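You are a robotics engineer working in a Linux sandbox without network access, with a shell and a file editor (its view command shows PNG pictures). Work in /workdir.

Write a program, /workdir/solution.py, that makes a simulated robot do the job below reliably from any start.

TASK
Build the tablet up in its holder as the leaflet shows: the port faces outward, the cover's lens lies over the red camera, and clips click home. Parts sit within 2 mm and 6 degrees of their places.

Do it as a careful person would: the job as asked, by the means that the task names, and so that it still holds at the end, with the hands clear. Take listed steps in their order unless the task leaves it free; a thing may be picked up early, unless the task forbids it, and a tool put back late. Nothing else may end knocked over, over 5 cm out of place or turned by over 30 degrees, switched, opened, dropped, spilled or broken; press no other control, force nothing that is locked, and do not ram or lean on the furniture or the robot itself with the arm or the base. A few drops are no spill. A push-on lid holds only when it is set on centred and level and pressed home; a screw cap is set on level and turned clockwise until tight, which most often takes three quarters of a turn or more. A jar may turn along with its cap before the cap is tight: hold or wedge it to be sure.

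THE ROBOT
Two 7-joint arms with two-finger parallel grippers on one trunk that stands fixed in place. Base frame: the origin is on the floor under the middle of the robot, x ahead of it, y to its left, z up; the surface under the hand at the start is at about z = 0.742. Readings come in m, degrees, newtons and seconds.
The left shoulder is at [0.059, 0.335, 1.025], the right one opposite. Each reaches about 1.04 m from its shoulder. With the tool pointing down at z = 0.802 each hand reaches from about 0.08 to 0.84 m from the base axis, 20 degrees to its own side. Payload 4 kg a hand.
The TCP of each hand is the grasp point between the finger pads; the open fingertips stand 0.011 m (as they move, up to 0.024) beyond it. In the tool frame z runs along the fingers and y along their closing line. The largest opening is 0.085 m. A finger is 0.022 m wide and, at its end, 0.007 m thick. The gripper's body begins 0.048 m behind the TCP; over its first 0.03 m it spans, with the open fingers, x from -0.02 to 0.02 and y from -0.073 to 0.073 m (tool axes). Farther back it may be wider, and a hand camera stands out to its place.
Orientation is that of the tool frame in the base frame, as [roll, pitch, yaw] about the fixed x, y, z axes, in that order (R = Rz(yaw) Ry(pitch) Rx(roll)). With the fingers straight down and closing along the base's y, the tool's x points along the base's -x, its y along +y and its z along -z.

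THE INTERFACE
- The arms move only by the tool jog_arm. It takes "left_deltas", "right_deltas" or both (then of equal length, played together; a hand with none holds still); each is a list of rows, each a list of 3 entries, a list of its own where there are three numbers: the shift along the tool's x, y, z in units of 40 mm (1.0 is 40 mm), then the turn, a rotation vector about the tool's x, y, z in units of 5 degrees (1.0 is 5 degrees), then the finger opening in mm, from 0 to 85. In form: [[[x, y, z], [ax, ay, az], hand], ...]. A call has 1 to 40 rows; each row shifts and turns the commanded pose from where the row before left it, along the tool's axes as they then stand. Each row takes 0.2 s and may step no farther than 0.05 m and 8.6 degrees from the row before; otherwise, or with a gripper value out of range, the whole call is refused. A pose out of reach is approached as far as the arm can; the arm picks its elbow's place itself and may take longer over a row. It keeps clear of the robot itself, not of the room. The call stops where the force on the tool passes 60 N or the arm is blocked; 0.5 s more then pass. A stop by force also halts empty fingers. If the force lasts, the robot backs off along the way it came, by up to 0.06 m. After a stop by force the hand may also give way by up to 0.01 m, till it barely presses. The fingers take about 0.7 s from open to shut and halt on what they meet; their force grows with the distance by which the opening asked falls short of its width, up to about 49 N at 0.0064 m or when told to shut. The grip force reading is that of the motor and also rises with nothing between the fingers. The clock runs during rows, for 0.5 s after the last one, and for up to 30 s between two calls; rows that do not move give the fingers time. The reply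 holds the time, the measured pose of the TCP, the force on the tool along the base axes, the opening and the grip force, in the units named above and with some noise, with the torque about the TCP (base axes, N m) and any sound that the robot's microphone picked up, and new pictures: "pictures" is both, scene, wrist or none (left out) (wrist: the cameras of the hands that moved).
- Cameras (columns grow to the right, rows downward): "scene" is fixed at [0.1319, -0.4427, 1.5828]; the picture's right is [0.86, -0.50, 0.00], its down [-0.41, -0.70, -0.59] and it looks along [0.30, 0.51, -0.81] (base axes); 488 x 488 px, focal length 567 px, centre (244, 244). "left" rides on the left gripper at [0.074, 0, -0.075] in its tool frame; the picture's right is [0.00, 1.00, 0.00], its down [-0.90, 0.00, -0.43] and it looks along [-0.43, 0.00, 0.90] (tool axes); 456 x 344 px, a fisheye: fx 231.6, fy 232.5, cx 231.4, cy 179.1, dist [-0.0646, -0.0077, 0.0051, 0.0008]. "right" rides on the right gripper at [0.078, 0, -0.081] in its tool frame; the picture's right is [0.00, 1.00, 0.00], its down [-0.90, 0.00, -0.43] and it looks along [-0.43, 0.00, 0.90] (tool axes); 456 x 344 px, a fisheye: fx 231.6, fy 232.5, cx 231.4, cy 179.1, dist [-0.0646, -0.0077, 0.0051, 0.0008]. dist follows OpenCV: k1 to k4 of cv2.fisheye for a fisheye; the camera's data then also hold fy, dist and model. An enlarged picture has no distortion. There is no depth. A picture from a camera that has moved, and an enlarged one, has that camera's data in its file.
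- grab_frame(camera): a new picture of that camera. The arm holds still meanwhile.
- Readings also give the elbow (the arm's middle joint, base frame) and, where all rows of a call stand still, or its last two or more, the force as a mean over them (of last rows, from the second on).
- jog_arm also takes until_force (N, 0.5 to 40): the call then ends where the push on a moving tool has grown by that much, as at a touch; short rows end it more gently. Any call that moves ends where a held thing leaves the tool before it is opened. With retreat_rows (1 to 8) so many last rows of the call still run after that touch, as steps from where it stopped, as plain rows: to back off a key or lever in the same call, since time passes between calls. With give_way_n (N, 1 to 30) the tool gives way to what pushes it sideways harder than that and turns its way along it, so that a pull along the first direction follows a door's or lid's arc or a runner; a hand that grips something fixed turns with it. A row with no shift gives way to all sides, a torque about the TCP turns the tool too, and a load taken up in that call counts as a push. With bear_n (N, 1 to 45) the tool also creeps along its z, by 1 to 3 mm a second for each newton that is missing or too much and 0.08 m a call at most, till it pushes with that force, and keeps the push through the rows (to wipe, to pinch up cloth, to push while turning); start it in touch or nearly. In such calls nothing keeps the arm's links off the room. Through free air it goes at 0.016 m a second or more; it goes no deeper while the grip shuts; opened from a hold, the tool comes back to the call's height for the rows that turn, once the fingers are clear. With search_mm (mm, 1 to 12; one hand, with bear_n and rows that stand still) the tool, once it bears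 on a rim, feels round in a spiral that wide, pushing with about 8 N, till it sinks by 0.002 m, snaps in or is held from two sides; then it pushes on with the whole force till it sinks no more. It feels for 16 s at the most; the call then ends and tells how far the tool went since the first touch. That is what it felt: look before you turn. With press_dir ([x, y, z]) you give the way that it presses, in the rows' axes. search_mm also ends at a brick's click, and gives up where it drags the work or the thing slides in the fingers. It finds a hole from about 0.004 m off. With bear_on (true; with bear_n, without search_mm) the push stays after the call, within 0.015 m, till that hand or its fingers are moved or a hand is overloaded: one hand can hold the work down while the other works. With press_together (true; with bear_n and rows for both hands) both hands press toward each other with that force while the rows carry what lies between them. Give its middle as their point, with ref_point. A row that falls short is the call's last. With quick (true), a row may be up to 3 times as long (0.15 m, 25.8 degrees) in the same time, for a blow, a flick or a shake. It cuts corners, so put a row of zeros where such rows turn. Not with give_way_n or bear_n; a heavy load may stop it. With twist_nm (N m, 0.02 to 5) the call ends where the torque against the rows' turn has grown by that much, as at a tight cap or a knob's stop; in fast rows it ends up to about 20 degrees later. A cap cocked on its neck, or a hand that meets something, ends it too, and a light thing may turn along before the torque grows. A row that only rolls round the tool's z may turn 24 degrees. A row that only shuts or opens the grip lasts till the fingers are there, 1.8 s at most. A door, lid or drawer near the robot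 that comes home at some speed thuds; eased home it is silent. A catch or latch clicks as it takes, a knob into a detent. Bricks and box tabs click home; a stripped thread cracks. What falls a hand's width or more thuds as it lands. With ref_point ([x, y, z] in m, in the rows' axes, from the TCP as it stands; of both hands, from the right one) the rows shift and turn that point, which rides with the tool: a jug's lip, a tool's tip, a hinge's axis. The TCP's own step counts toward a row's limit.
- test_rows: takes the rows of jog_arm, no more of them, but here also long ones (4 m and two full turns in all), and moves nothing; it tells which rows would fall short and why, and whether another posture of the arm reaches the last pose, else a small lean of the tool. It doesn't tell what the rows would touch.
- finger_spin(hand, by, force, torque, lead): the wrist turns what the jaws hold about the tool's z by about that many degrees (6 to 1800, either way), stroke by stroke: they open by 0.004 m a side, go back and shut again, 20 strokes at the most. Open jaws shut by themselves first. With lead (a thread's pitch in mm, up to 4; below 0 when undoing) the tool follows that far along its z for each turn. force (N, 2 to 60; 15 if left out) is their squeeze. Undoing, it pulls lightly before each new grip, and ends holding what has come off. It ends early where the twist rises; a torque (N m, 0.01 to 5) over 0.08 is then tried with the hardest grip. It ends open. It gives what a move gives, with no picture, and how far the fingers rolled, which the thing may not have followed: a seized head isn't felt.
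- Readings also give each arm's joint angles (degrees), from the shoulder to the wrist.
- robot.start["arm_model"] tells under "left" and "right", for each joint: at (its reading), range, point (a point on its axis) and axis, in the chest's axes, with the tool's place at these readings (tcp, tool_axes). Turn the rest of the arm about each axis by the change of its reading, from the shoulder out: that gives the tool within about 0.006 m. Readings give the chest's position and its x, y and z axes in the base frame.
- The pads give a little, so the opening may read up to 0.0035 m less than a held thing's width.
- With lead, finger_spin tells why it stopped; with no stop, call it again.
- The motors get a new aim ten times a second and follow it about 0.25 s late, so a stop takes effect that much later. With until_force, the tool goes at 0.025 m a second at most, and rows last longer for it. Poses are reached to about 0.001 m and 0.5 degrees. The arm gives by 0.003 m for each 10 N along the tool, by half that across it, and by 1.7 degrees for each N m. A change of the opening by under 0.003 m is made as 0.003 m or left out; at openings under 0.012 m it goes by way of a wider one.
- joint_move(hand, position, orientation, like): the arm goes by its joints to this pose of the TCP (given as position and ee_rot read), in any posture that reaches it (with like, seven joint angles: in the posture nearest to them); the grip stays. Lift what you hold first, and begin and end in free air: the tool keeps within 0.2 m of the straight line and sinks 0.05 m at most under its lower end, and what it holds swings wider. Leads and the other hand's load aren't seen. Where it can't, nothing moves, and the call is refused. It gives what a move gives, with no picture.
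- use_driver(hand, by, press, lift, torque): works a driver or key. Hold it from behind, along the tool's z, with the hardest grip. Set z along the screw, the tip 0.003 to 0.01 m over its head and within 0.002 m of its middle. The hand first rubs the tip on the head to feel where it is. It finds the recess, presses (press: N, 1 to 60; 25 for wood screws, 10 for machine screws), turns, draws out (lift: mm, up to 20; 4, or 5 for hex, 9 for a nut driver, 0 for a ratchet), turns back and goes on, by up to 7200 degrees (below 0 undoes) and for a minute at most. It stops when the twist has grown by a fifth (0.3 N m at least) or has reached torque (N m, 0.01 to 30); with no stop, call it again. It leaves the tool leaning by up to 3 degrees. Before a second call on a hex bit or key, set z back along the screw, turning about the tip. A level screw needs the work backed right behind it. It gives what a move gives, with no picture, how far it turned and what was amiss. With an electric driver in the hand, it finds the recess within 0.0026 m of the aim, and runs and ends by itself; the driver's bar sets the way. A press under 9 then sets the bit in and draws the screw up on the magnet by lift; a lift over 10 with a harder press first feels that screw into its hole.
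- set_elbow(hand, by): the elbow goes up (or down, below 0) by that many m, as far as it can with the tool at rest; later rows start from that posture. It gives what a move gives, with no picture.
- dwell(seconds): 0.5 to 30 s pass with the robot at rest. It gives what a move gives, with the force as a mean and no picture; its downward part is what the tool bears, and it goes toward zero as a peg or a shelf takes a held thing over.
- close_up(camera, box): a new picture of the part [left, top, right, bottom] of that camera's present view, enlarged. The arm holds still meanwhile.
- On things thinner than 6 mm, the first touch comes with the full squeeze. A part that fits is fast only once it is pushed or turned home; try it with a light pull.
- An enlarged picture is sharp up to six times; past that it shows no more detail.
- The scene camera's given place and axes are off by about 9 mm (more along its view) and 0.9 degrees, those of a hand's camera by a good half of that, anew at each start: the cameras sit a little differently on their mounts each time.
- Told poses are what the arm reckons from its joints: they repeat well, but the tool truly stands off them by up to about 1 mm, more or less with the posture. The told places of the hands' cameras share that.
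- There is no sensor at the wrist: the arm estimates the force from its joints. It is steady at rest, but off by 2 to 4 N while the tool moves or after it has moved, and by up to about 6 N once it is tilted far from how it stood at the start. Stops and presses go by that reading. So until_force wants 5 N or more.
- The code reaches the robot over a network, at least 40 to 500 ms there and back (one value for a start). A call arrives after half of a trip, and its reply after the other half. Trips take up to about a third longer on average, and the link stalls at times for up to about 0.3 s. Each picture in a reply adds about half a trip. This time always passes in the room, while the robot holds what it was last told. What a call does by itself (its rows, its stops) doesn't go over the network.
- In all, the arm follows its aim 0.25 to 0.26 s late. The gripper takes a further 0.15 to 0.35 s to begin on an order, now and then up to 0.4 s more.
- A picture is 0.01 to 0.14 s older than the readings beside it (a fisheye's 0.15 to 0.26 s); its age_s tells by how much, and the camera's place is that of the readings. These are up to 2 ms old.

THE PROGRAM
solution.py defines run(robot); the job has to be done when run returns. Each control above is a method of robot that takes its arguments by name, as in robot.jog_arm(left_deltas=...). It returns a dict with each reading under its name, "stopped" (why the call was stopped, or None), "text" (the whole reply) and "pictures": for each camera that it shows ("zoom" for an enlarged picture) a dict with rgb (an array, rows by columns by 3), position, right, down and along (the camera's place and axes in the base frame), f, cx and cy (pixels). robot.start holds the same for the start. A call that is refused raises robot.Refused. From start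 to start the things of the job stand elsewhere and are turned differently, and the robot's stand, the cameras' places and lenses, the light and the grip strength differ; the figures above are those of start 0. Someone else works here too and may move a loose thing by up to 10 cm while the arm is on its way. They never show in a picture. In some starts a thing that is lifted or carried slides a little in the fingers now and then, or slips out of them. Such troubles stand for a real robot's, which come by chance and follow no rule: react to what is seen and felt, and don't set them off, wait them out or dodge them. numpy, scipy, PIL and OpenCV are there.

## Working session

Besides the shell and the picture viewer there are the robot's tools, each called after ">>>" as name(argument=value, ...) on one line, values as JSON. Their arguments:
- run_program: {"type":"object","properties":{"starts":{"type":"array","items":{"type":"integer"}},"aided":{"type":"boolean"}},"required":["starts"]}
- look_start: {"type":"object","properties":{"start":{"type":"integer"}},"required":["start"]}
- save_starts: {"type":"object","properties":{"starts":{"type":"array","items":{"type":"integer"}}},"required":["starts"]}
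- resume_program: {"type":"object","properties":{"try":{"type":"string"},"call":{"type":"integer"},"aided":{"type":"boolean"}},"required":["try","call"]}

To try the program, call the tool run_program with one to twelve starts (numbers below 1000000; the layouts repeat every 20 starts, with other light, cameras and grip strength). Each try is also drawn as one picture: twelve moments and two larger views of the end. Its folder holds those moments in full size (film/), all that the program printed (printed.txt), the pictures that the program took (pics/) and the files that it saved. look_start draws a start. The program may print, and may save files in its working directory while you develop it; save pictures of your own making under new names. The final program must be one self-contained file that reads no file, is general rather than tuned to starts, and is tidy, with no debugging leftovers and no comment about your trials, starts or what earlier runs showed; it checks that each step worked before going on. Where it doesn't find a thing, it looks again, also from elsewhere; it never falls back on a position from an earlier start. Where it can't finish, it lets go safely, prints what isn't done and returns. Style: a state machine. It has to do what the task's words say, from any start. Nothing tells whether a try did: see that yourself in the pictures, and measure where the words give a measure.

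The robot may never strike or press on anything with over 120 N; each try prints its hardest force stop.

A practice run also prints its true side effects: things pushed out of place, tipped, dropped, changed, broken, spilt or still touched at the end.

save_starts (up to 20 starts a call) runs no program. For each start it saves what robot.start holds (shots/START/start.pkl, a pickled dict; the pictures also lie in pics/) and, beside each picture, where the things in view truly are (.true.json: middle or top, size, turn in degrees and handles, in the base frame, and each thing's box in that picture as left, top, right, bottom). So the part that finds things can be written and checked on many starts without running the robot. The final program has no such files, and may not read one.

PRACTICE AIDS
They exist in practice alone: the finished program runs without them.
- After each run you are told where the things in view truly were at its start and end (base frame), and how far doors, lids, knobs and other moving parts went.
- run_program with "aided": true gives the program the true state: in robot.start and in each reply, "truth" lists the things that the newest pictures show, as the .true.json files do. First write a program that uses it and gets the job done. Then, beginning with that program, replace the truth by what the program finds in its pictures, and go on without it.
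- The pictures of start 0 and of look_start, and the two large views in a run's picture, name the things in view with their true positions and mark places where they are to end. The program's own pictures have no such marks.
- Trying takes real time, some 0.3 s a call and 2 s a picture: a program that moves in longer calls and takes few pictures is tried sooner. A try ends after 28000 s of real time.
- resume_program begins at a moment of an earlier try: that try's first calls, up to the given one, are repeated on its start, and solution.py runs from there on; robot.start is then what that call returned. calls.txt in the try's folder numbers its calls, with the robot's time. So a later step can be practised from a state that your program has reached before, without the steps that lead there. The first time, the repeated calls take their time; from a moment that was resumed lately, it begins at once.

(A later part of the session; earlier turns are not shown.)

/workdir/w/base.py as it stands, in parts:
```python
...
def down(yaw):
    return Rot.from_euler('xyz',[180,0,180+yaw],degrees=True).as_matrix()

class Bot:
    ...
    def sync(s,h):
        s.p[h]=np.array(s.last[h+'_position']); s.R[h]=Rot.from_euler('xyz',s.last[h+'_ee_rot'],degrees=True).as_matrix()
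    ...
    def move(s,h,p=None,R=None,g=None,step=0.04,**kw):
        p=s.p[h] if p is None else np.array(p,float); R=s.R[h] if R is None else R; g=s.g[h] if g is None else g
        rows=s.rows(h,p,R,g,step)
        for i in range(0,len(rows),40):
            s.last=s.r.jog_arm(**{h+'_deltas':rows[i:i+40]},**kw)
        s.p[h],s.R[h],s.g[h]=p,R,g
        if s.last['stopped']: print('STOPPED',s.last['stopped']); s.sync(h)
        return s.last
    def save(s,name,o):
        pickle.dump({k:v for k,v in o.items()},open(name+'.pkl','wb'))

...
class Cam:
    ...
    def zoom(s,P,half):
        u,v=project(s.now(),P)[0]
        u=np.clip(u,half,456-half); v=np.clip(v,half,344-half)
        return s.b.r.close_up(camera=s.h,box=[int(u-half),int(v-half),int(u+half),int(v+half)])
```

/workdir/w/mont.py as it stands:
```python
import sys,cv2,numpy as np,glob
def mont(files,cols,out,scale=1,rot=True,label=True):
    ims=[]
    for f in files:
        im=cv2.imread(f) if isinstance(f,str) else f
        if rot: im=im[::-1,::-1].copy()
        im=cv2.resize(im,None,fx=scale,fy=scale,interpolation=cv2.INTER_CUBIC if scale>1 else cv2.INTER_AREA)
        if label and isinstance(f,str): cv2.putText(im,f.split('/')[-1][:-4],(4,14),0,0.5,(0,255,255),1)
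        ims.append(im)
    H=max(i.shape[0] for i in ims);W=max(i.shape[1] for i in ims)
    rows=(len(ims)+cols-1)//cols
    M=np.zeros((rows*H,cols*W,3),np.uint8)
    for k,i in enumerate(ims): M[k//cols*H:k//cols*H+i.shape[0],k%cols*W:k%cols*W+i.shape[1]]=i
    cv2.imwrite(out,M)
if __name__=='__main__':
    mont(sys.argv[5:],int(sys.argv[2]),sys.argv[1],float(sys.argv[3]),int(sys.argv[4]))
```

View /workdir/runs/004_start18/film.png

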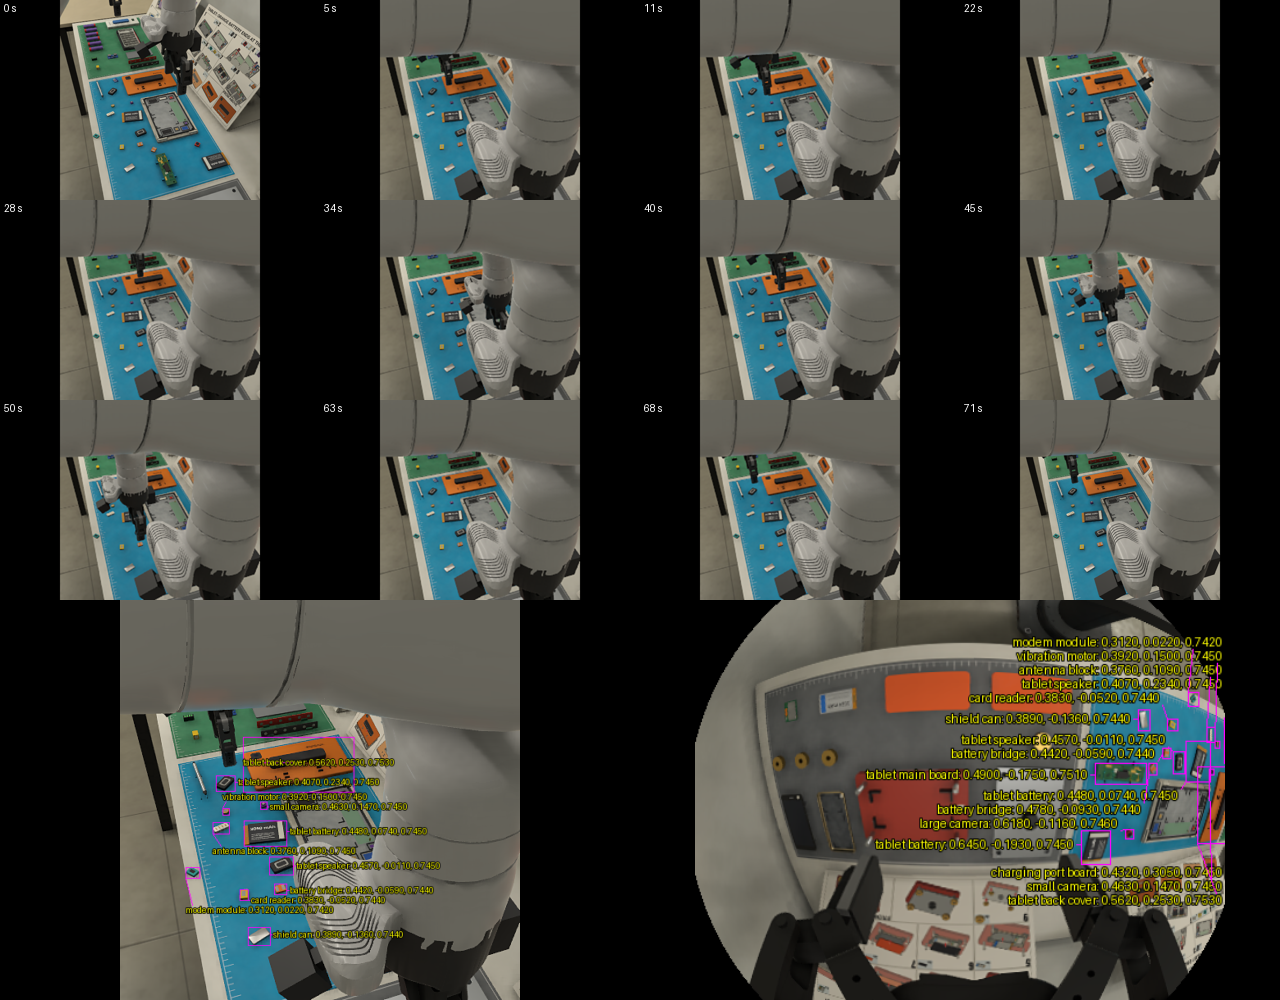

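```bash
cd /workdir; python3 - <<'EOF'
s=open('w/base.py').read()
s=s.replace("""        if s.last['stopped']: print('STOPPED',s.last['stopped']); s.sync(h)
""","""        if s.last['stopped']: print('STOPPED',s.last['stopped'])
        s.sync(h)
        if np.linalg.norm(s.p[h]-p)>0.003: print('SHORT',p,s.p[h],s.last['text'][-400:])
""")
s+='''
    def look(s,P,dist,yaw,off,field,tilt=0):
        """camera at dist from P, seeing it off degrees from the vertical; tool tilted by tilt"""
        R=Rot.from_euler('z',yaw,degrees=True).as_matrix()@Rot.from_euler('y',-tilt,degrees=True).as_matrix()@down(0)
        d=Rot.from_euler('z',yaw,degrees=True).apply([np.sin(np.radians(off)),0,-np.cos(np.radians(off))])
        p=np.array(P)-dist*d-R@s.t
        assert p[2]>0.795,(p,P)
        s.b.move(s.h,p,R)
        r=s.zoom(P,max(30,int(231*field/2/dist)))
        return r
'''
open('w/base.py','w').write(s)
EOF
cat w/base.py > solution.py; cat >> solution.py <<'EOF'

def run(robot):
    b=Bot(robot); C={h:Cam(b,h) for h in ('left','right')}
    T=robot.start['truth']
    b.move('right',[0.35,-0.5,1.05])
    F=np.array([0.57,0.02,0.75])
    for h,sg in (('left',1),('right',-1)):
        c=C[h]
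        for yaw,off,tilt,dist in ((0,15,0,0.24),(0,35,20,0.24),(45,15,0,0.24),(90,15,0,0.24),(90,40,25,0.24),(90,0,-15,0.24),(135,15,0,0.24),(180,15,0,0.24),(90,15,0,0.2)):
            c.look(F,dist,yaw*sg,off,0.24,tilt); print(h,'calib',yaw,off,b.last[h+'_joint angles'])
        if h=='left':
            for dy in (0.075,0,-0.075):
                for dx in (0.03,-0.03):
                    c.look(F+[dx,dy,0],0.15,0,0,0.08) if dy>=0 or dx<0 else c.look(F+[dx,dy,0],0.15,90,0,0.08)
            for dy in (0.075,-0.075):
                c.look(F+[0.03,dy,0],0.2,0,60,0.07,35)
                c.look(F+[0.03,dy,0],0.2,90,60,0.07,35)
            b.move(h,[0.5,0.1,0.9],down(0))
        seen=set()
        for t in T+[dict(name='pen',centre=[0.355,0.255,0.745],size=[0.11,0.01,0.01])]:
            if t['name'] in seen or (t['centre'][1]<0)==(h=='left'): continue
            seen.add(t['name'])
            P=np.array(t['centre']); s=max(t['size'])
            print(h,t['name'])
            if s<0.1:
                c.look(P,0.14,0,0,max(0.04,s*1.3))
                c.look(P,0.19,0,55,max(0.04,s*1.3),30)
                if 'port' in t['name'] or 'battery' in t['name'] or 'shield' in t['name']: c.look(P,0.19,90*sg,55,max(0.04,s*1.3),30)
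            else:
                a=np.radians(t.get('yaw',90)); d=np.array([np.cos(a),np.sin(a),0])
                for k in (-1,0,1):
                    c.look(P+d*k*s*0.3,0.15,0,0,0.05 if s<0.15 else 0.14)
                    c.look(P+d*k*s*0.3,0.2,0 if s<0.15 else 90,55,0.05 if s<0.15 else 0.1,30)
        b.move(h,[0.35,0.5*sg,1.05],down(0))
EOF
```

```text
(no output)
```

>>> run_program(starts=[18], aided=true)

```text
start 18: the program ran to its end; ended at 234 s after 158 calls; force stops 0; side effects: none; picture: runs/005_start18/film.png
truly, at the start (base frame, m): tablet speaker middle [0.407, 0.234, 0.745], turned 135.0 degrees; tablet speaker middle [0.457, -0.011, 0.745], turned 102.0 degrees; antenna block middle [0.376, 0.109, 0.745], turned -74.0 degrees; vibration motor middle [0.392, 0.15, 0.745], turned -133.0 degrees; charging port board middle [0.432, 0.305, 0.745], turned -169.0 degrees; large camera middle [0.618, -0.116, 0.746], turned 44.0 degrees; small camera middle [0.463, 0.147, 0.745], turned -171.0 degrees; tablet main board middle [0.49, -0.175, 0.751], turned -90.0 degrees; tablet battery middle [0.448, 0.074, 0.745], turned 81.0 degrees; tablet battery middle [0.645, -0.193, 0.745], turned -90.0 degrees; battery bridge middle [0.442, -0.059, 0.744], turned 92.0 degrees; battery bridge middle [0.478, -0.093, 0.744], turned -42.0 degrees; shield can middle [0.389, -0.136, 0.744], turned -160.0 degrees; card reader middle [0.383, -0.052, 0.744], turned -103.0 degrees; modem module middle [0.312, 0.022, 0.742], turned -50.0 degrees; tablet back cover middle [0.562, 0.253, 0.753], turned 0.0 degrees
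truly, at the end (base frame, m): tablet speaker middle [0.407, 0.234, 0.745], turned 135.0 degrees; tablet speaker middle [0.457, -0.011, 0.745], turned 102.0 degrees; antenna block middle [0.376, 0.109, 0.745], turned -74.0 degrees; vibration motor middle [0.392, 0.15, 0.745], turned -133.0 degrees; charging port board middle [0.432, 0.305, 0.745], turned -169.0 degrees; large camera middle [0.618, -0.116, 0.746], turned 44.0 degrees; small camera middle [0.463, 0.147, 0.745], turned -171.0 degrees; tablet main board middle [0.49, -0.175, 0.751], turned -90.0 degrees; tablet battery middle [0.448, 0.074, 0.745], turned 81.0 degrees; tablet battery middle [0.645, -0.193, 0.745], turned -90.0 degrees; battery bridge middle [0.442, -0.059, 0.744], turned 92.0 degrees; battery bridge middle [0.478, -0.093, 0.744], turned -42.0 degrees; shield can middle [0.389, -0.136, 0.744], turned -160.0 degrees; card reader middle [0.383, -0.052, 0.744], turned -103.0 degrees; modem module middle [0.312, 0.022, 0.742], turned -50.0 degrees; tablet back cover middle [0.57, 0.224, 0.753], turned -2.0 degrees
23] 0, 179.8]
right_wrist_force: [-0.4, 0.3, 1.3]
right_ft_torque: [0.12, -0.02, 0.03]
right_gripper_width: 0.0852
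right_gripper_force: 0.1
right_joint angles: [-92.5, 29.4, -92.7, 99.5, 29.6, 83.1, 175.2]
right_elbow: [0.039, -0.53, 1.3951]
left joints allow a turn about the tool's z of: [110.0, -240.0]
chest position: [0.0, 0.0, 1.0248]
chest axes: [[1.0, 0.0, 0.0], [0.0, 1.0, 0.0], [0.0, 0.0, 1.0]]
SHORT [0.29799364 0.28786613 0.82809038] [0.3589 0.2867 0.8222] 0, 179.8]
right_wrist_force: [0.4, -0.5, -0.6]
right_ft_torque: [0.15, 0.16, 0.12]
right_gripper_width: 0.0852
right_gripper_force: 0.0
right_joint angles: [-92.5, 29.4, -92.7, 99.5, 29.6, 83.1, 175.2]
right_elbow: [0.039, -0.53, 1.3951]
left joints allow a turn about the tool's z of: [100.0, -250.0]
chest position: [0.0, 0.0, 1.0248]
chest axes: [[1.0, 0.0, 0.0], [0.0, 1.0, 0.0], [0.0, 0.0, 1.0]]
SHORT [0.58464077 0.01996843 0.89968811] [0.5843 0.02   0.8967] ght_wrist_force: [1.0, 0.9, 1.6]
right_ft_torque: [-0.07, 0.13, -0.05]
right_gripper_width: 0.0852
right_gripper_force: 0.0
right_joint angles: [15.5, 60.7, -54.1, 52.3, 45.1, 84.3, 124.2]
right_elbow: [0.4129, -0.2399, 1.2351]
right joints allow a turn about the tool's z of: [330.0, -50.0]
chest position: [0.0, 0.0001, 1.0248]
chest axes: [[1.0, 0.0001, 0.0], [-0.0001, 1.0, 0.0], [0.0, 0.0, 1.0]]
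right calib 0 15 [15.5, 60.7, -54.1, 52.3, 45.1, 84.3, 124.2]
right calib 0 35 [15.6, 46.2, -49.9, 87.5, 60.2, 60.1, 95.8]
right calib 45 15 [16.0, 57.0, -46.3, 55.3, 37.9, 80.7, 81.8]
right calib 90 15 [17.5, 53.3, -38.5, 59.1, 30.7, 76.7, 39.2]
SHORT [0.56996843 0.06999188 0.89185095] [0.5701 0.0616 0.892 ] gles: [43.9, 76.3, -25.0, 5.0, 41.1, 114.1, 48.8]
right_elbow: [0.358, -0.0507, 1.127]
right hand out of reach, approached as far as the arm can: row 4 (row 4: joint 4 at its end (1 is at the shoulder); short by 0.008 m and 3.0 degrees)
right joints allow a turn about the tool's z of: [220.0, -120.0]
chest position: [0.0, 0.0, 1.0248]
chest axes: [[1.0, 0.0, 0.0], [0.0, 1.0, 0.0], [0.0, 0.0, 1.0]]
right calib 90 40 [43.9, 76.3, -25.0, 5.0, 41.1, 114.1, 48.8]
right calib 90 0 [-0.7, 50.4, -47.9, 76.2, 26.5, 58.4, 45.3]
right calib 135 15 [21.8, 50.4, -28.3, 61.0, 22.3, 73.7, -2.4]
right calib 180 15 [26.2, 48.7, -19.6, 61.3, 15.1, 72.2, -44.0]
right calib 90 15 [15.7, 55.0, -38.7, 64.3, 33.1, 70.9, 37.5]
right tablet speaker
right large camera
right tablet main board
right tablet battery
right battery bridge
right shield can
right card reader
```

```bash
cd /workdir; d=runs/005_start18/pics; ls $d/*zoom.png | wc -l; grep -v -E "^(right_|left_|chest|left joints|right joints)" runs/005_start18/printed.txt | cut -c1-110; python3 w/mont.py w/a.png 5 0.8 1 $(ls $d/*zoom.png | head -20 );  python3 w/mont.py w/b.png 5 0.8 1 $(ls $d/*zoom.png | tail -n +21 | head -25);  python3 w/mont.py w/c.png 5 0.8 1 $(ls $d/*zoom.png | tail -n +55 | head -25)
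```

```text
77
left calib 0 15 [11.1, 56.6, -50.5, 59.1, 40.9, 80.2, 126.6]
left calib 0 35 [12.7, 41.4, -45.6, 93.1, 56.1, 54.3, 99.0]
left calib 45 15 [12.0, 52.7, -42.0, 62.2, 33.2, 75.9, 85.3]
left calib 90 15 [15.3, 48.8, -31.9, 65.4, 24.7, 72.0, 44.6]
left calib 90 40 [40.9, 70.3, -19.0, 20.2, 35.4, 108.8, 45.4]
left calib 90 0 [-2.5, 46.6, -41.3, 79.3, 18.8, 56.4, 53.8]
left calib 135 15 [20.1, 45.7, -21.4, 67.9, 15.9, 69.1, 3.7]
left calib 180 15 [27.0, 44.5, -10.0, 67.8, 7.5, 68.2, -36.8]
left calib 90 15 [14.1, 50.5, -31.3, 69.6, 26.0, 66.8, 43.8]
SHORT [ 0.60013387 -0.11903124  0.82780576] [ 0.5805 -0.0991  0.8269] 0, 179.8]
left tablet speaker
SHORT [0.35818516 0.23386613 0.82235461] [0.3878 0.2332 0.8179]  179.8]
left antenna block
left vibration motor
left charging port board
SHORT [0.50869988 0.30486613 0.8042    ] [0.5068 0.3073 0.8026] 0, 179.8]
SHORT [0.38318516 0.30486613 0.82235461] [0.4077 0.3038 0.8192]  179.8]
left small camera
left tablet battery
left modem module
left tablet back cover
left pen
SHORT [0.29799364 0.22186613 0.82809038] [0.3482 0.2216 0.823 ] 0, 179.8]
SHORT [0.29799364 0.25486613 0.82809038] [0.3553 0.2539 0.8223] 0, 179.8]
SHORT [0.29799364 0.28786613 0.82809038] [0.3589 0.2867 0.8222] 0, 179.8]
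SHORT [0.58464077 0.01996843 0.89968811] [0.5843 0.02   0.8967] ght_wrist_force: [1.0, 0.9, 1.6]
right calib 0 15 [15.5, 60.7, -54.1, 52.3, 45.1, 84.3, 124.2]
right calib 0 35 [15.6, 46.2, -49.9, 87.5, 60.2, 60.1, 95.8]
right calib 45 15 [16.0, 57.0, -46.3, 55.3, 37.9, 80.7, 81.8]
right calib 90 15 [17.5, 53.3, -38.5, 59.1, 30.7, 76.7, 39.2]
SHORT [0.56996843 0.06999188 0.89185095] [0.5701 0.0616 0.892 ] gles: [43.9, 76.3, -25.0, 5.0, 41.1, 114.1, 48
right hand out of reach, approached as far as the arm can: row 4 (row 4: joint 4 at its end (1 is at the shoul
right calib 90 40 [43.9, 76.3, -25.0, 5.0, 41.1, 114.1, 48.8]
right calib 90 0 [-0.7, 50.4, -47.9, 76.2, 26.5, 58.4, 45.3]
right calib 135 15 [21.8, 50.4, -28.3, 61.0, 22.3, 73.7, -2.4]
right calib 180 15 [26.2, 48.7, -19.6, 61.3, 15.1, 72.2, -44.0]
right calib 90 15 [15.7, 55.0, -38.7, 64.3, 33.1, 70.9, 37.5]
right tablet speaker
right large camera
right tablet main board
right tablet battery
right battery bridge
right shield can
right card reader
```

View /workdir/w/a.png

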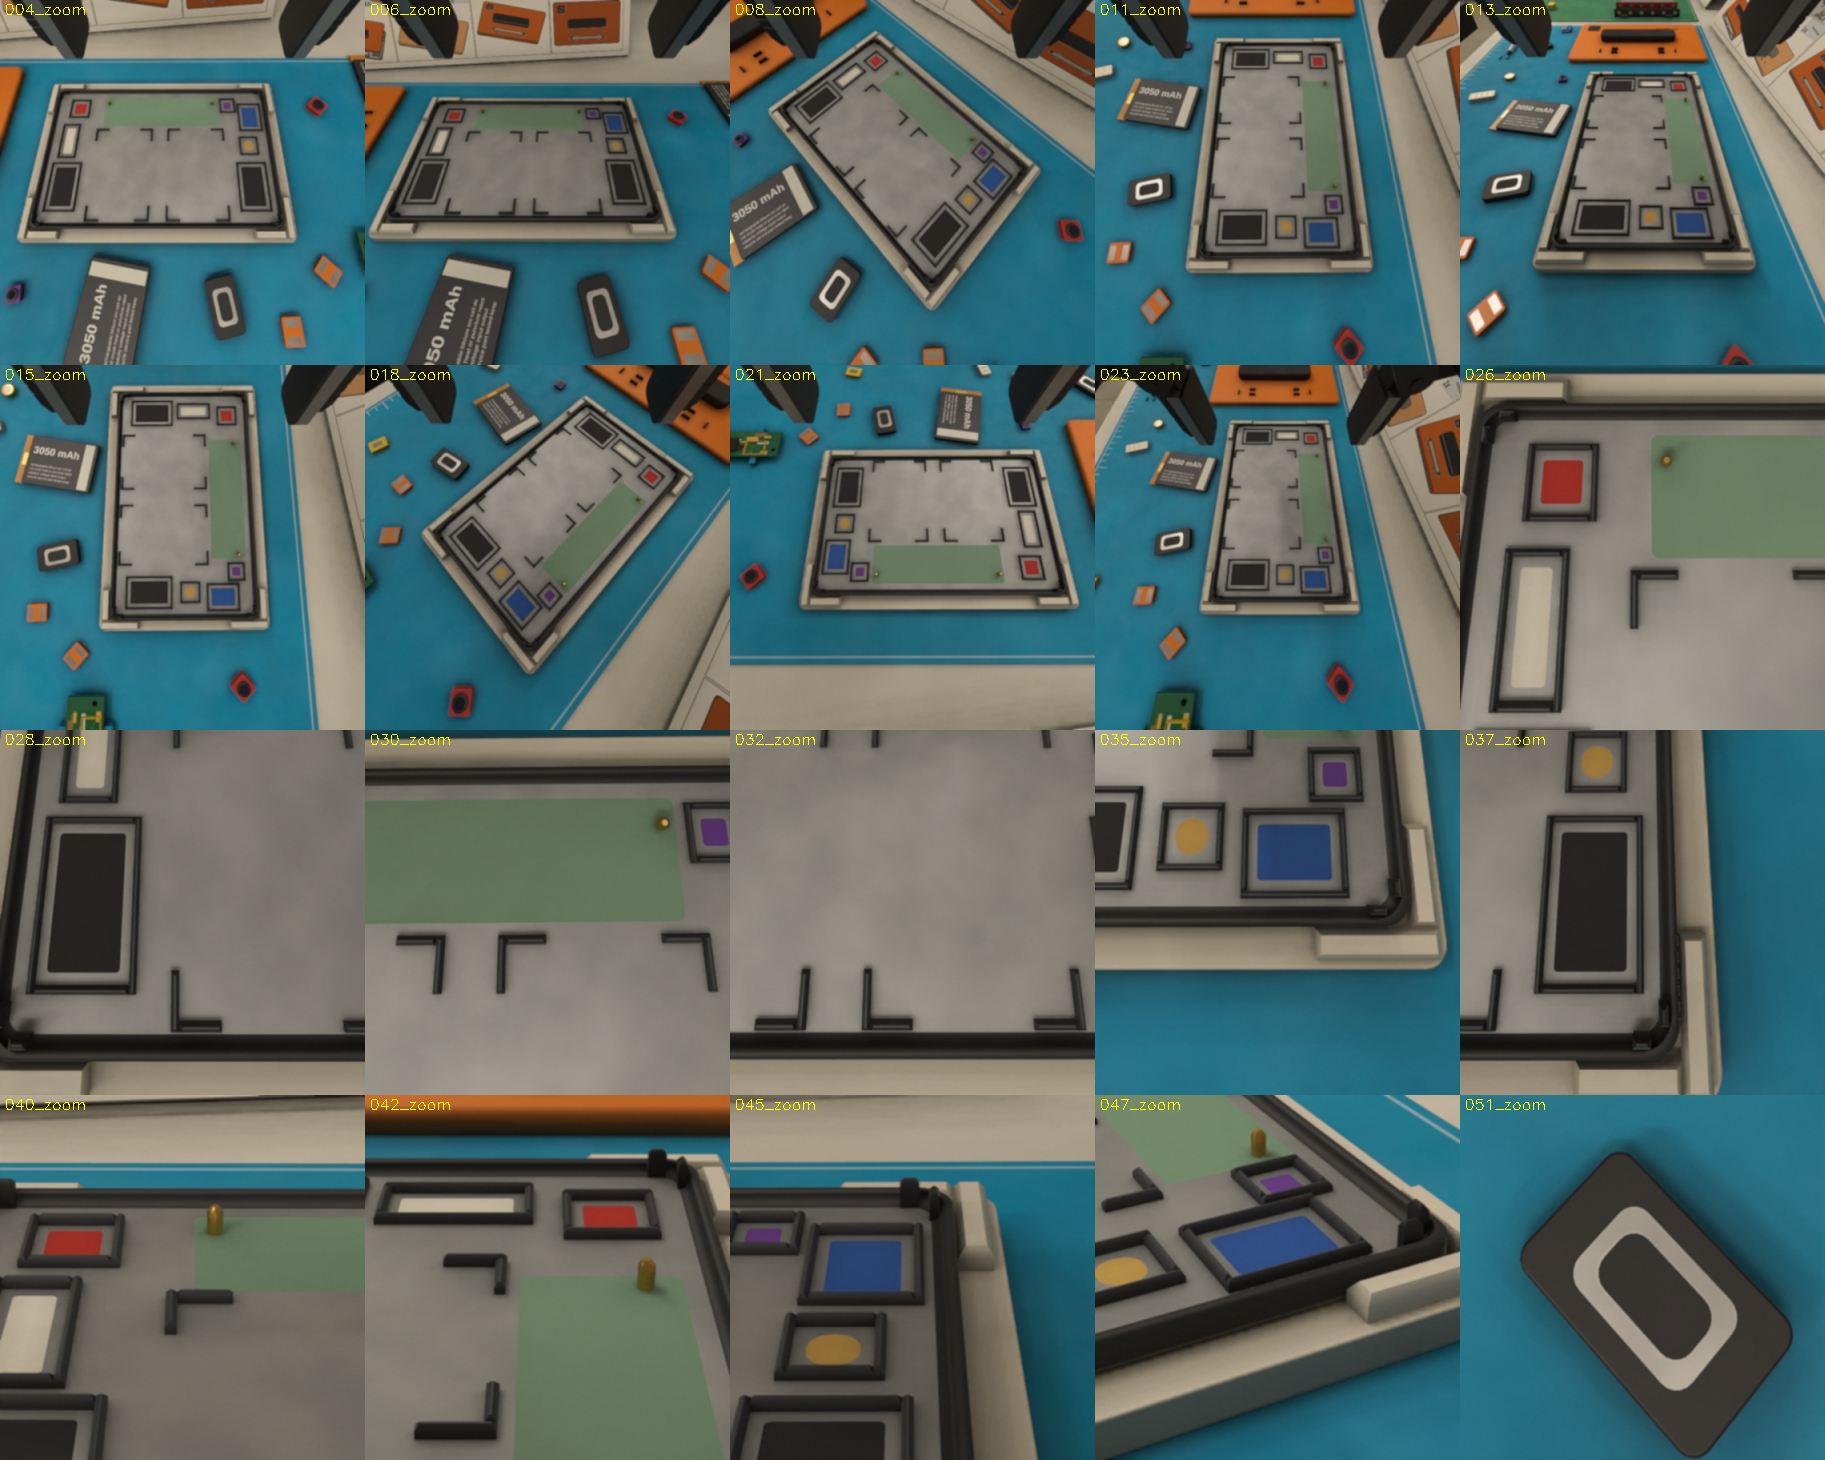

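View /workdir/w/b.png

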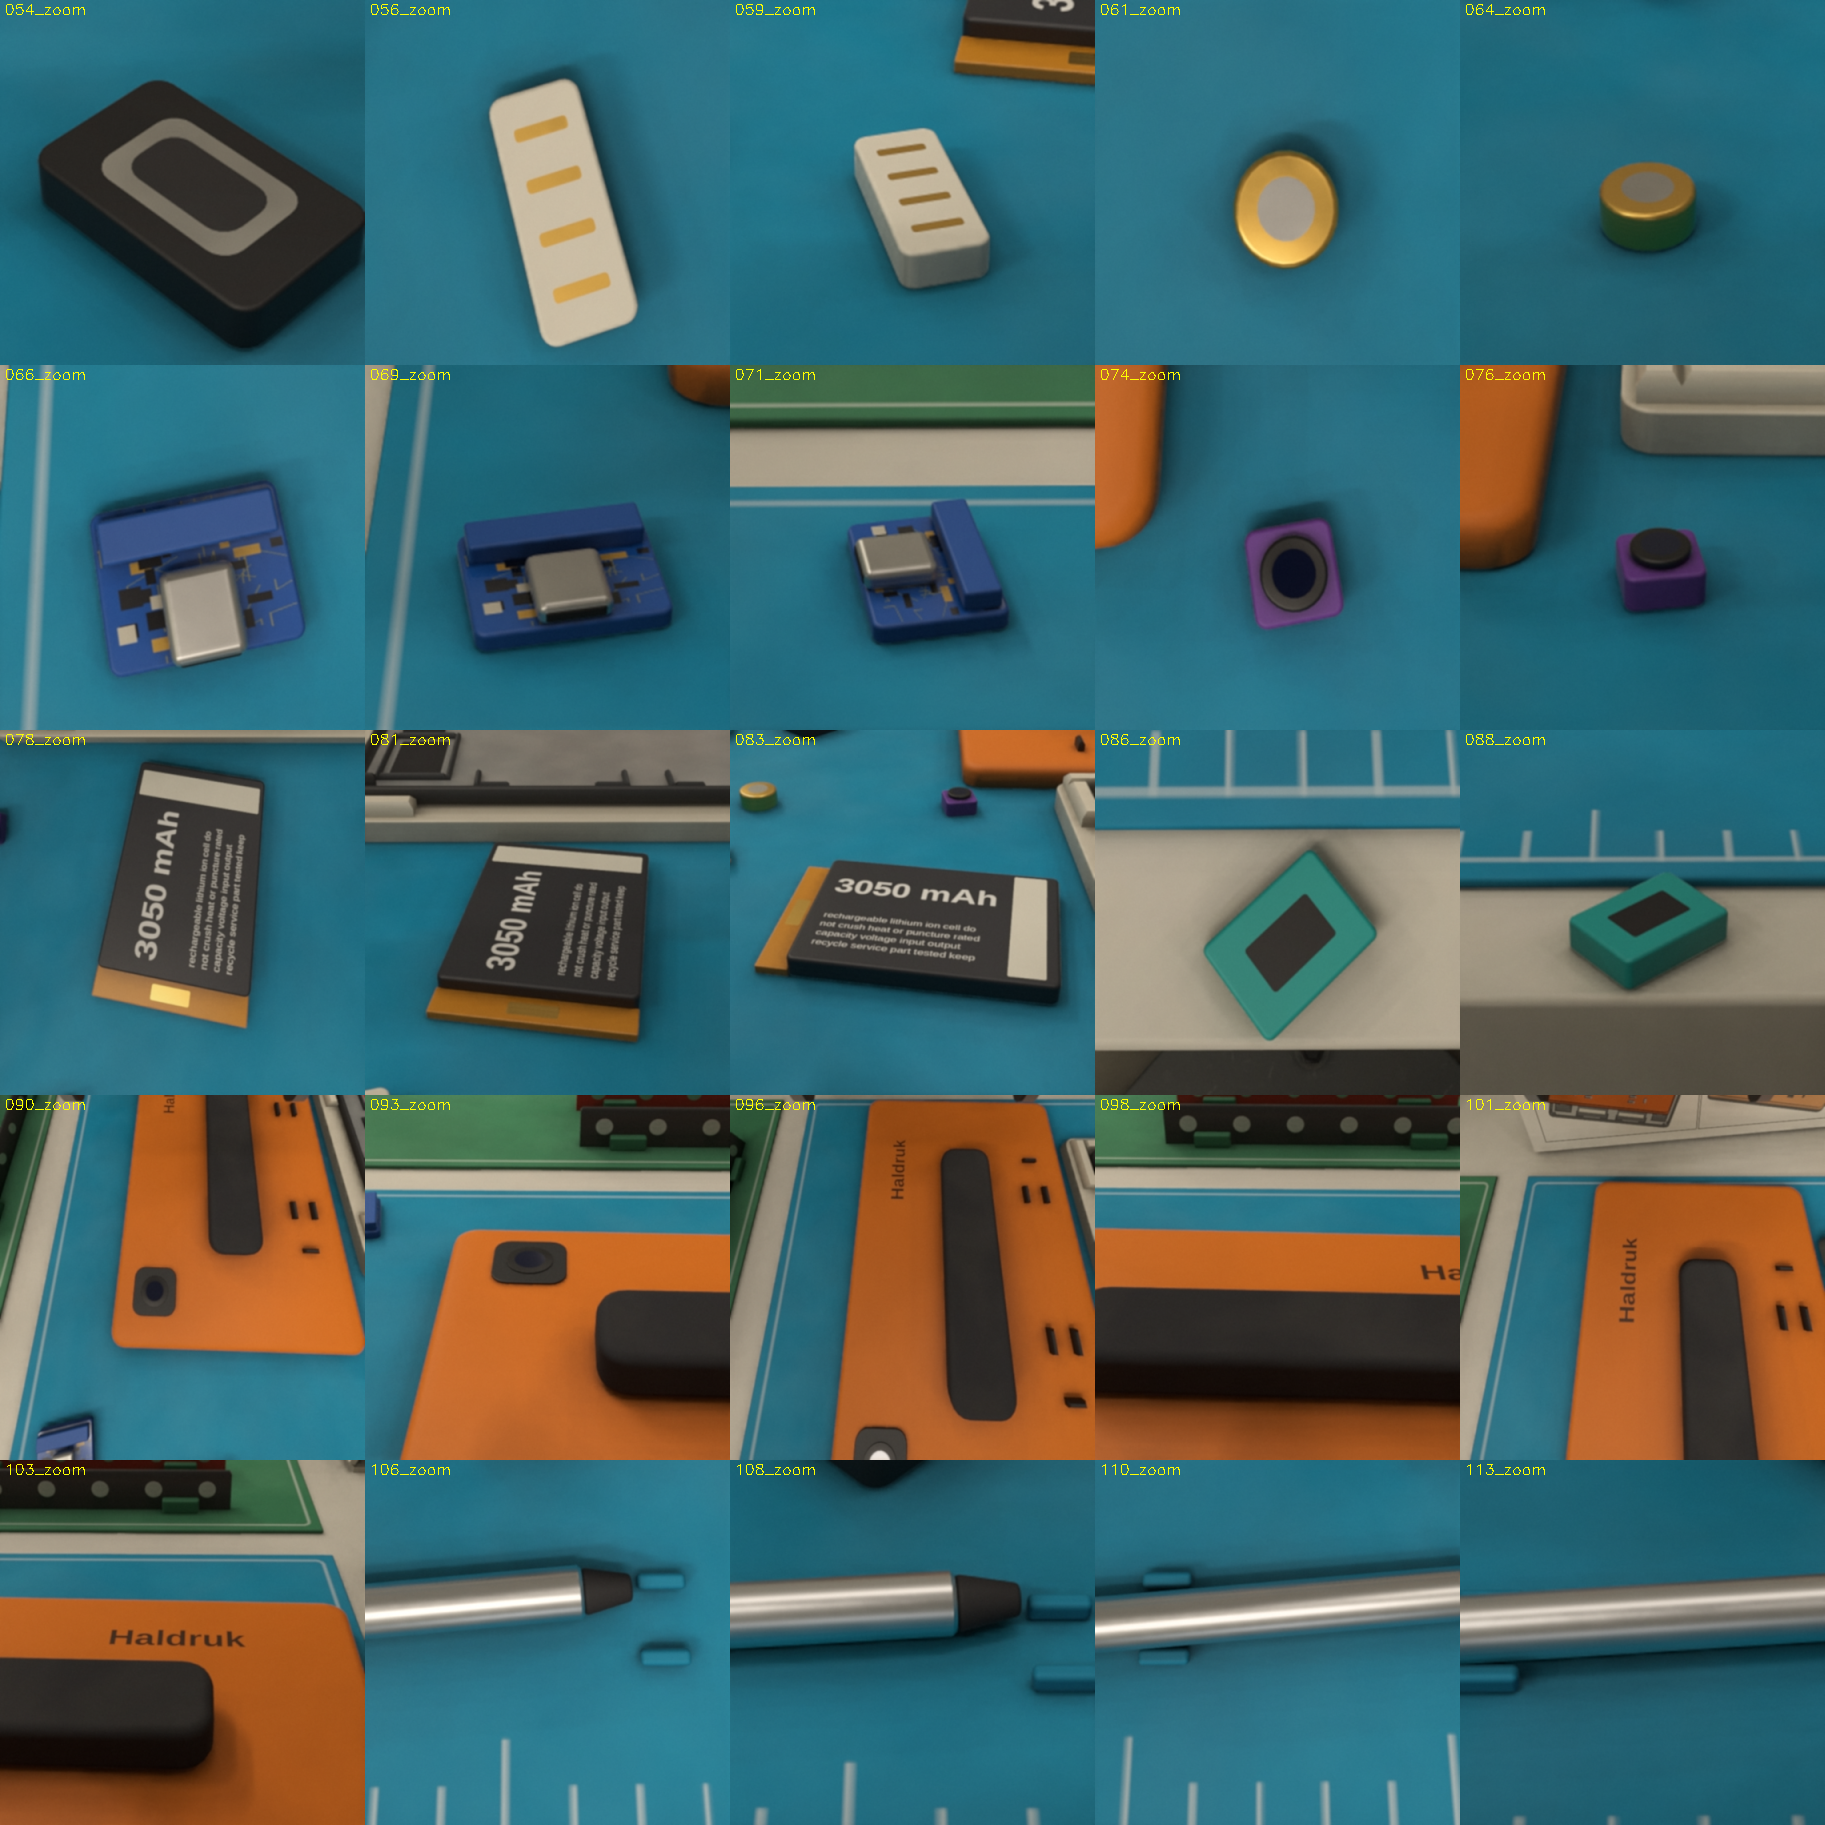

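View /workdir/w/c.png

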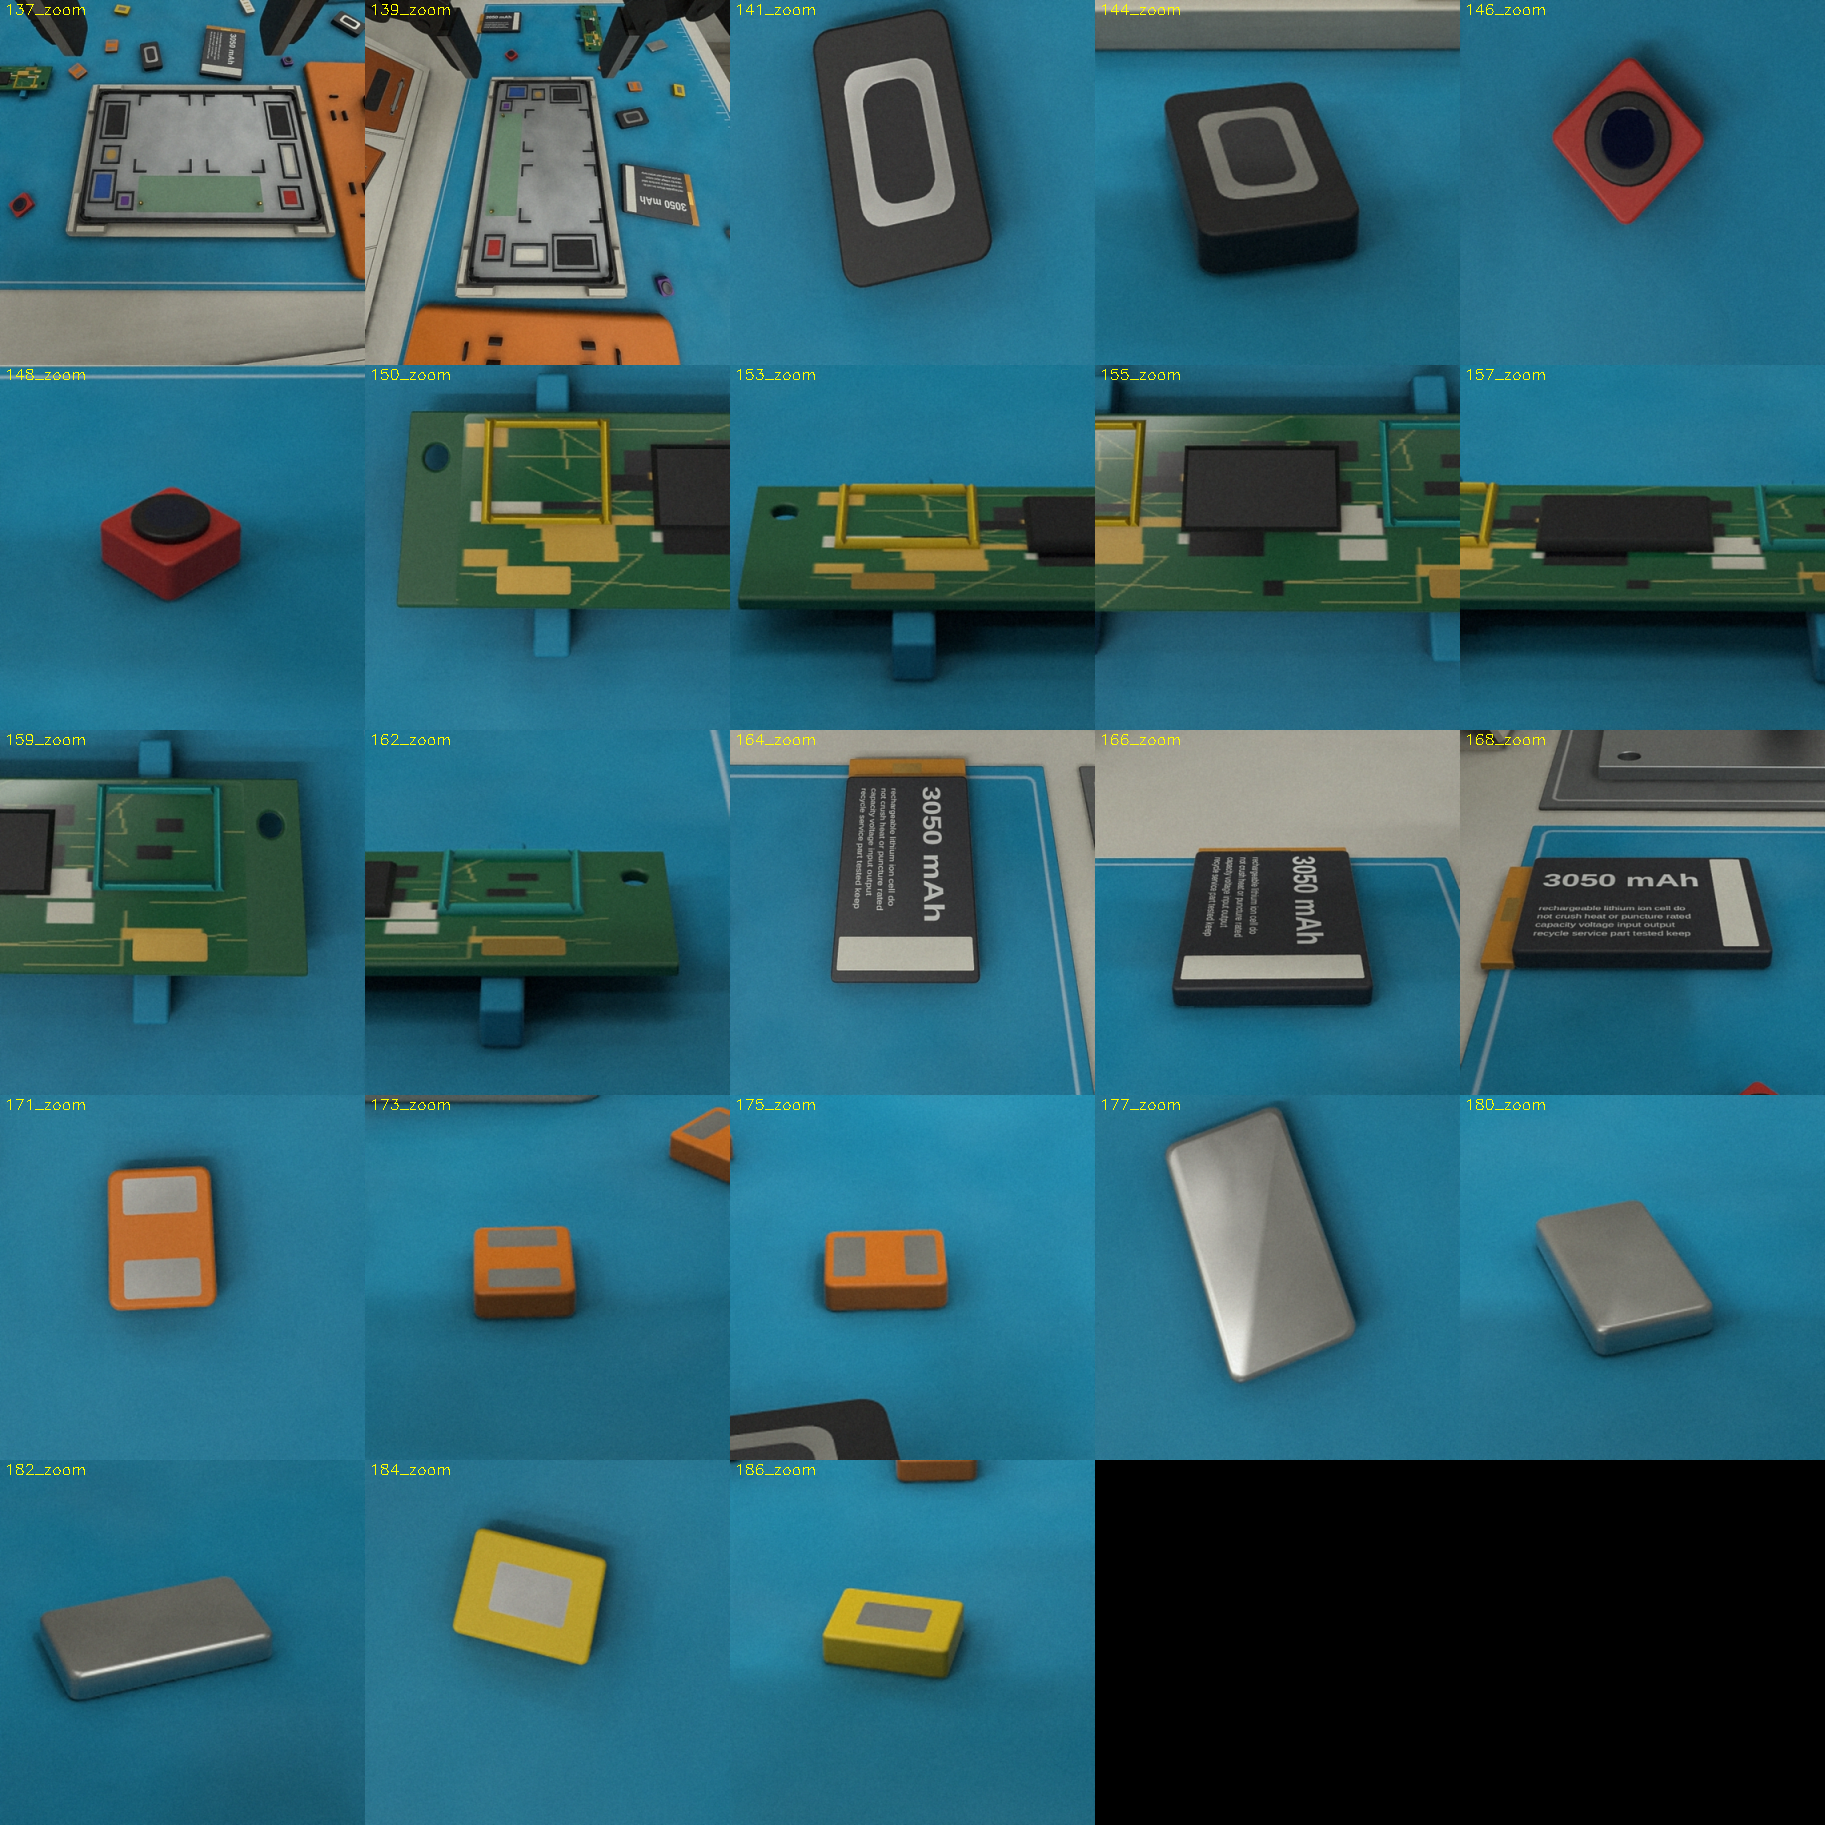

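```bash
cd /workdir; cat > w/dev.py <<'EOF'
import numpy as np, cv2, json, glob, pickle
from scipy.spatial.transform import Rotation as Rot
from scipy.optimize import least_squares
def load(f):
    j=json.load(open(f.replace('.png','.json')))
    j={k:(np.array(v) if isinstance(v,list) else v) for k,v in j.items()}
    j['rgb']=cv2.imread(f)[...,::-1].copy(); j['name']=f.split('/')[-1][:3]
    return j
def T4(R=np.eye(3),p=(0,0,0)):
    T=np.eye(4);T[:3,:3]=R;T[:3,3]=p;return T
def exp6(x): return T4(Rot.from_rotvec(x[3:]).as_matrix(),x[:3])
def pose(x,y,z,yaw): return T4(Rot.from_euler('z',yaw,degrees=True).as_matrix(),(x,y,z))
def camT(c,d=None):
    R=Rot.from_matrix(np.c_[c['right'],c['down'],c['along']]).as_matrix()
    T=T4(R,c['position']*1000)
    return T if d is None else T@exp6(d)
def proj(c,T,P):
    Q=(P-T[:3,3])@T[:3,:3]
    x,y,z=Q[...,0],Q[...,1],Q[...,2]
    if c.get('model')=='fisheye':
        r=np.hypot(x,y); th=np.arctan2(r,z); k=c['dist']
        d=th*(1+k[0]*th**2+k[1]*th**4+k[2]*th**6+k[3]*th**8)/np.maximum(r,1e-9)
        return np.stack([c['f']*d*x+c['cx'],c['fy']*d*y+c['cy']],-1)
    return np.stack([c['f']*x/z+c['cx'],c.get('fy',c['f'])*y/z+c['cy']],-1)
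OFF=0.5
def ortho(c,T,O,u0,u1,v0,v1,s,z=0):
    u=u0+(np.arange(int((u1-u0)*s))+.5)/s; v=v1-(np.arange(int((v1-v0)*s))+.5)/s
    U,V=np.meshgrid(u,v); P=np.stack([U,V,np.full_like(U,z)],-1)@O[:3,:3].T+O[:3,3]
    m=(proj(c,T,P)-OFF).astype(np.float32)
    return cv2.remap(c['rgb'],m[...,0],m[...,1],cv2.INTER_CUBIC)
def grid(im,u0,u1,v0,v1,s,step=5):
    im=im.copy(); o=im.copy()
    for u in np.arange(np.ceil(u0/step)*step,u1,step):
        x=int((u-u0)*s); cv2.line(o,(x,0),(x,im.shape[0]),(255,0,255),1); cv2.putText(im,'%g'%u,(x+2,10),0,0.35,(255,255,255),1);cv2.putText(o,'%g'%u,(x+2,10),0,0.35,(255,255,255),1)
    for v in np.arange(np.ceil(v0/step)*step,v1,step):
        y=int((v1-v)*s); cv2.line(o,(0,y),(im.shape[1],y),(255,0,255),1); cv2.putText(im,'%g'%v,(2,y-2),0,0.35,(255,255,255),1);cv2.putText(o,'%g'%v,(2,y-2),0,0.35,(255,255,255),1)
    return cv2.addWeighted(im,0.65,o,0.35,0)
def save(f,im): cv2.imwrite(f,im[...,::-1])
EOF
cat > w/cal0.py <<'EOF'
from dev import *
fs=sorted(glob.glob('../runs/005_start18/pics/*zoom.png')); P=[load(f) for f in fs]
print([p['name'] for p in P])
O=pose(570,20,751,-90)
ims=[grid(ortho(c,camT(c),O,-120,120,-80,80,3),-120,120,-80,80,3,10) for c in (P[0],P[7],P[47],P[54])]
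save('a.png',np.vstack([np.hstack(ims[:2]),np.hstack(ims[2:])]))
EOF
cd w; python3 cal0.py
```

```text
['004', '006', '008', '011', '013', '015', '018', '021', '023', '026', '028', '030', '032', '035', '037', '040', '042', '045', '047', '051', '054', '056', '059', '061', '064', '066', '069', '071', '074', '076', '078', '081', '083', '086', '088', '090', '093', '096', '098', '101', '103', '106', '108', '110', '113', '115', '117', '121', '123', '125', '127', '130', '132', '134', '137', '139', '141', '144', '146', '148', '150', '153', '155', '157', '159', '162', '164', '166', '168', '171', '173', '175', '177', '180', '182', '184', '186']
```

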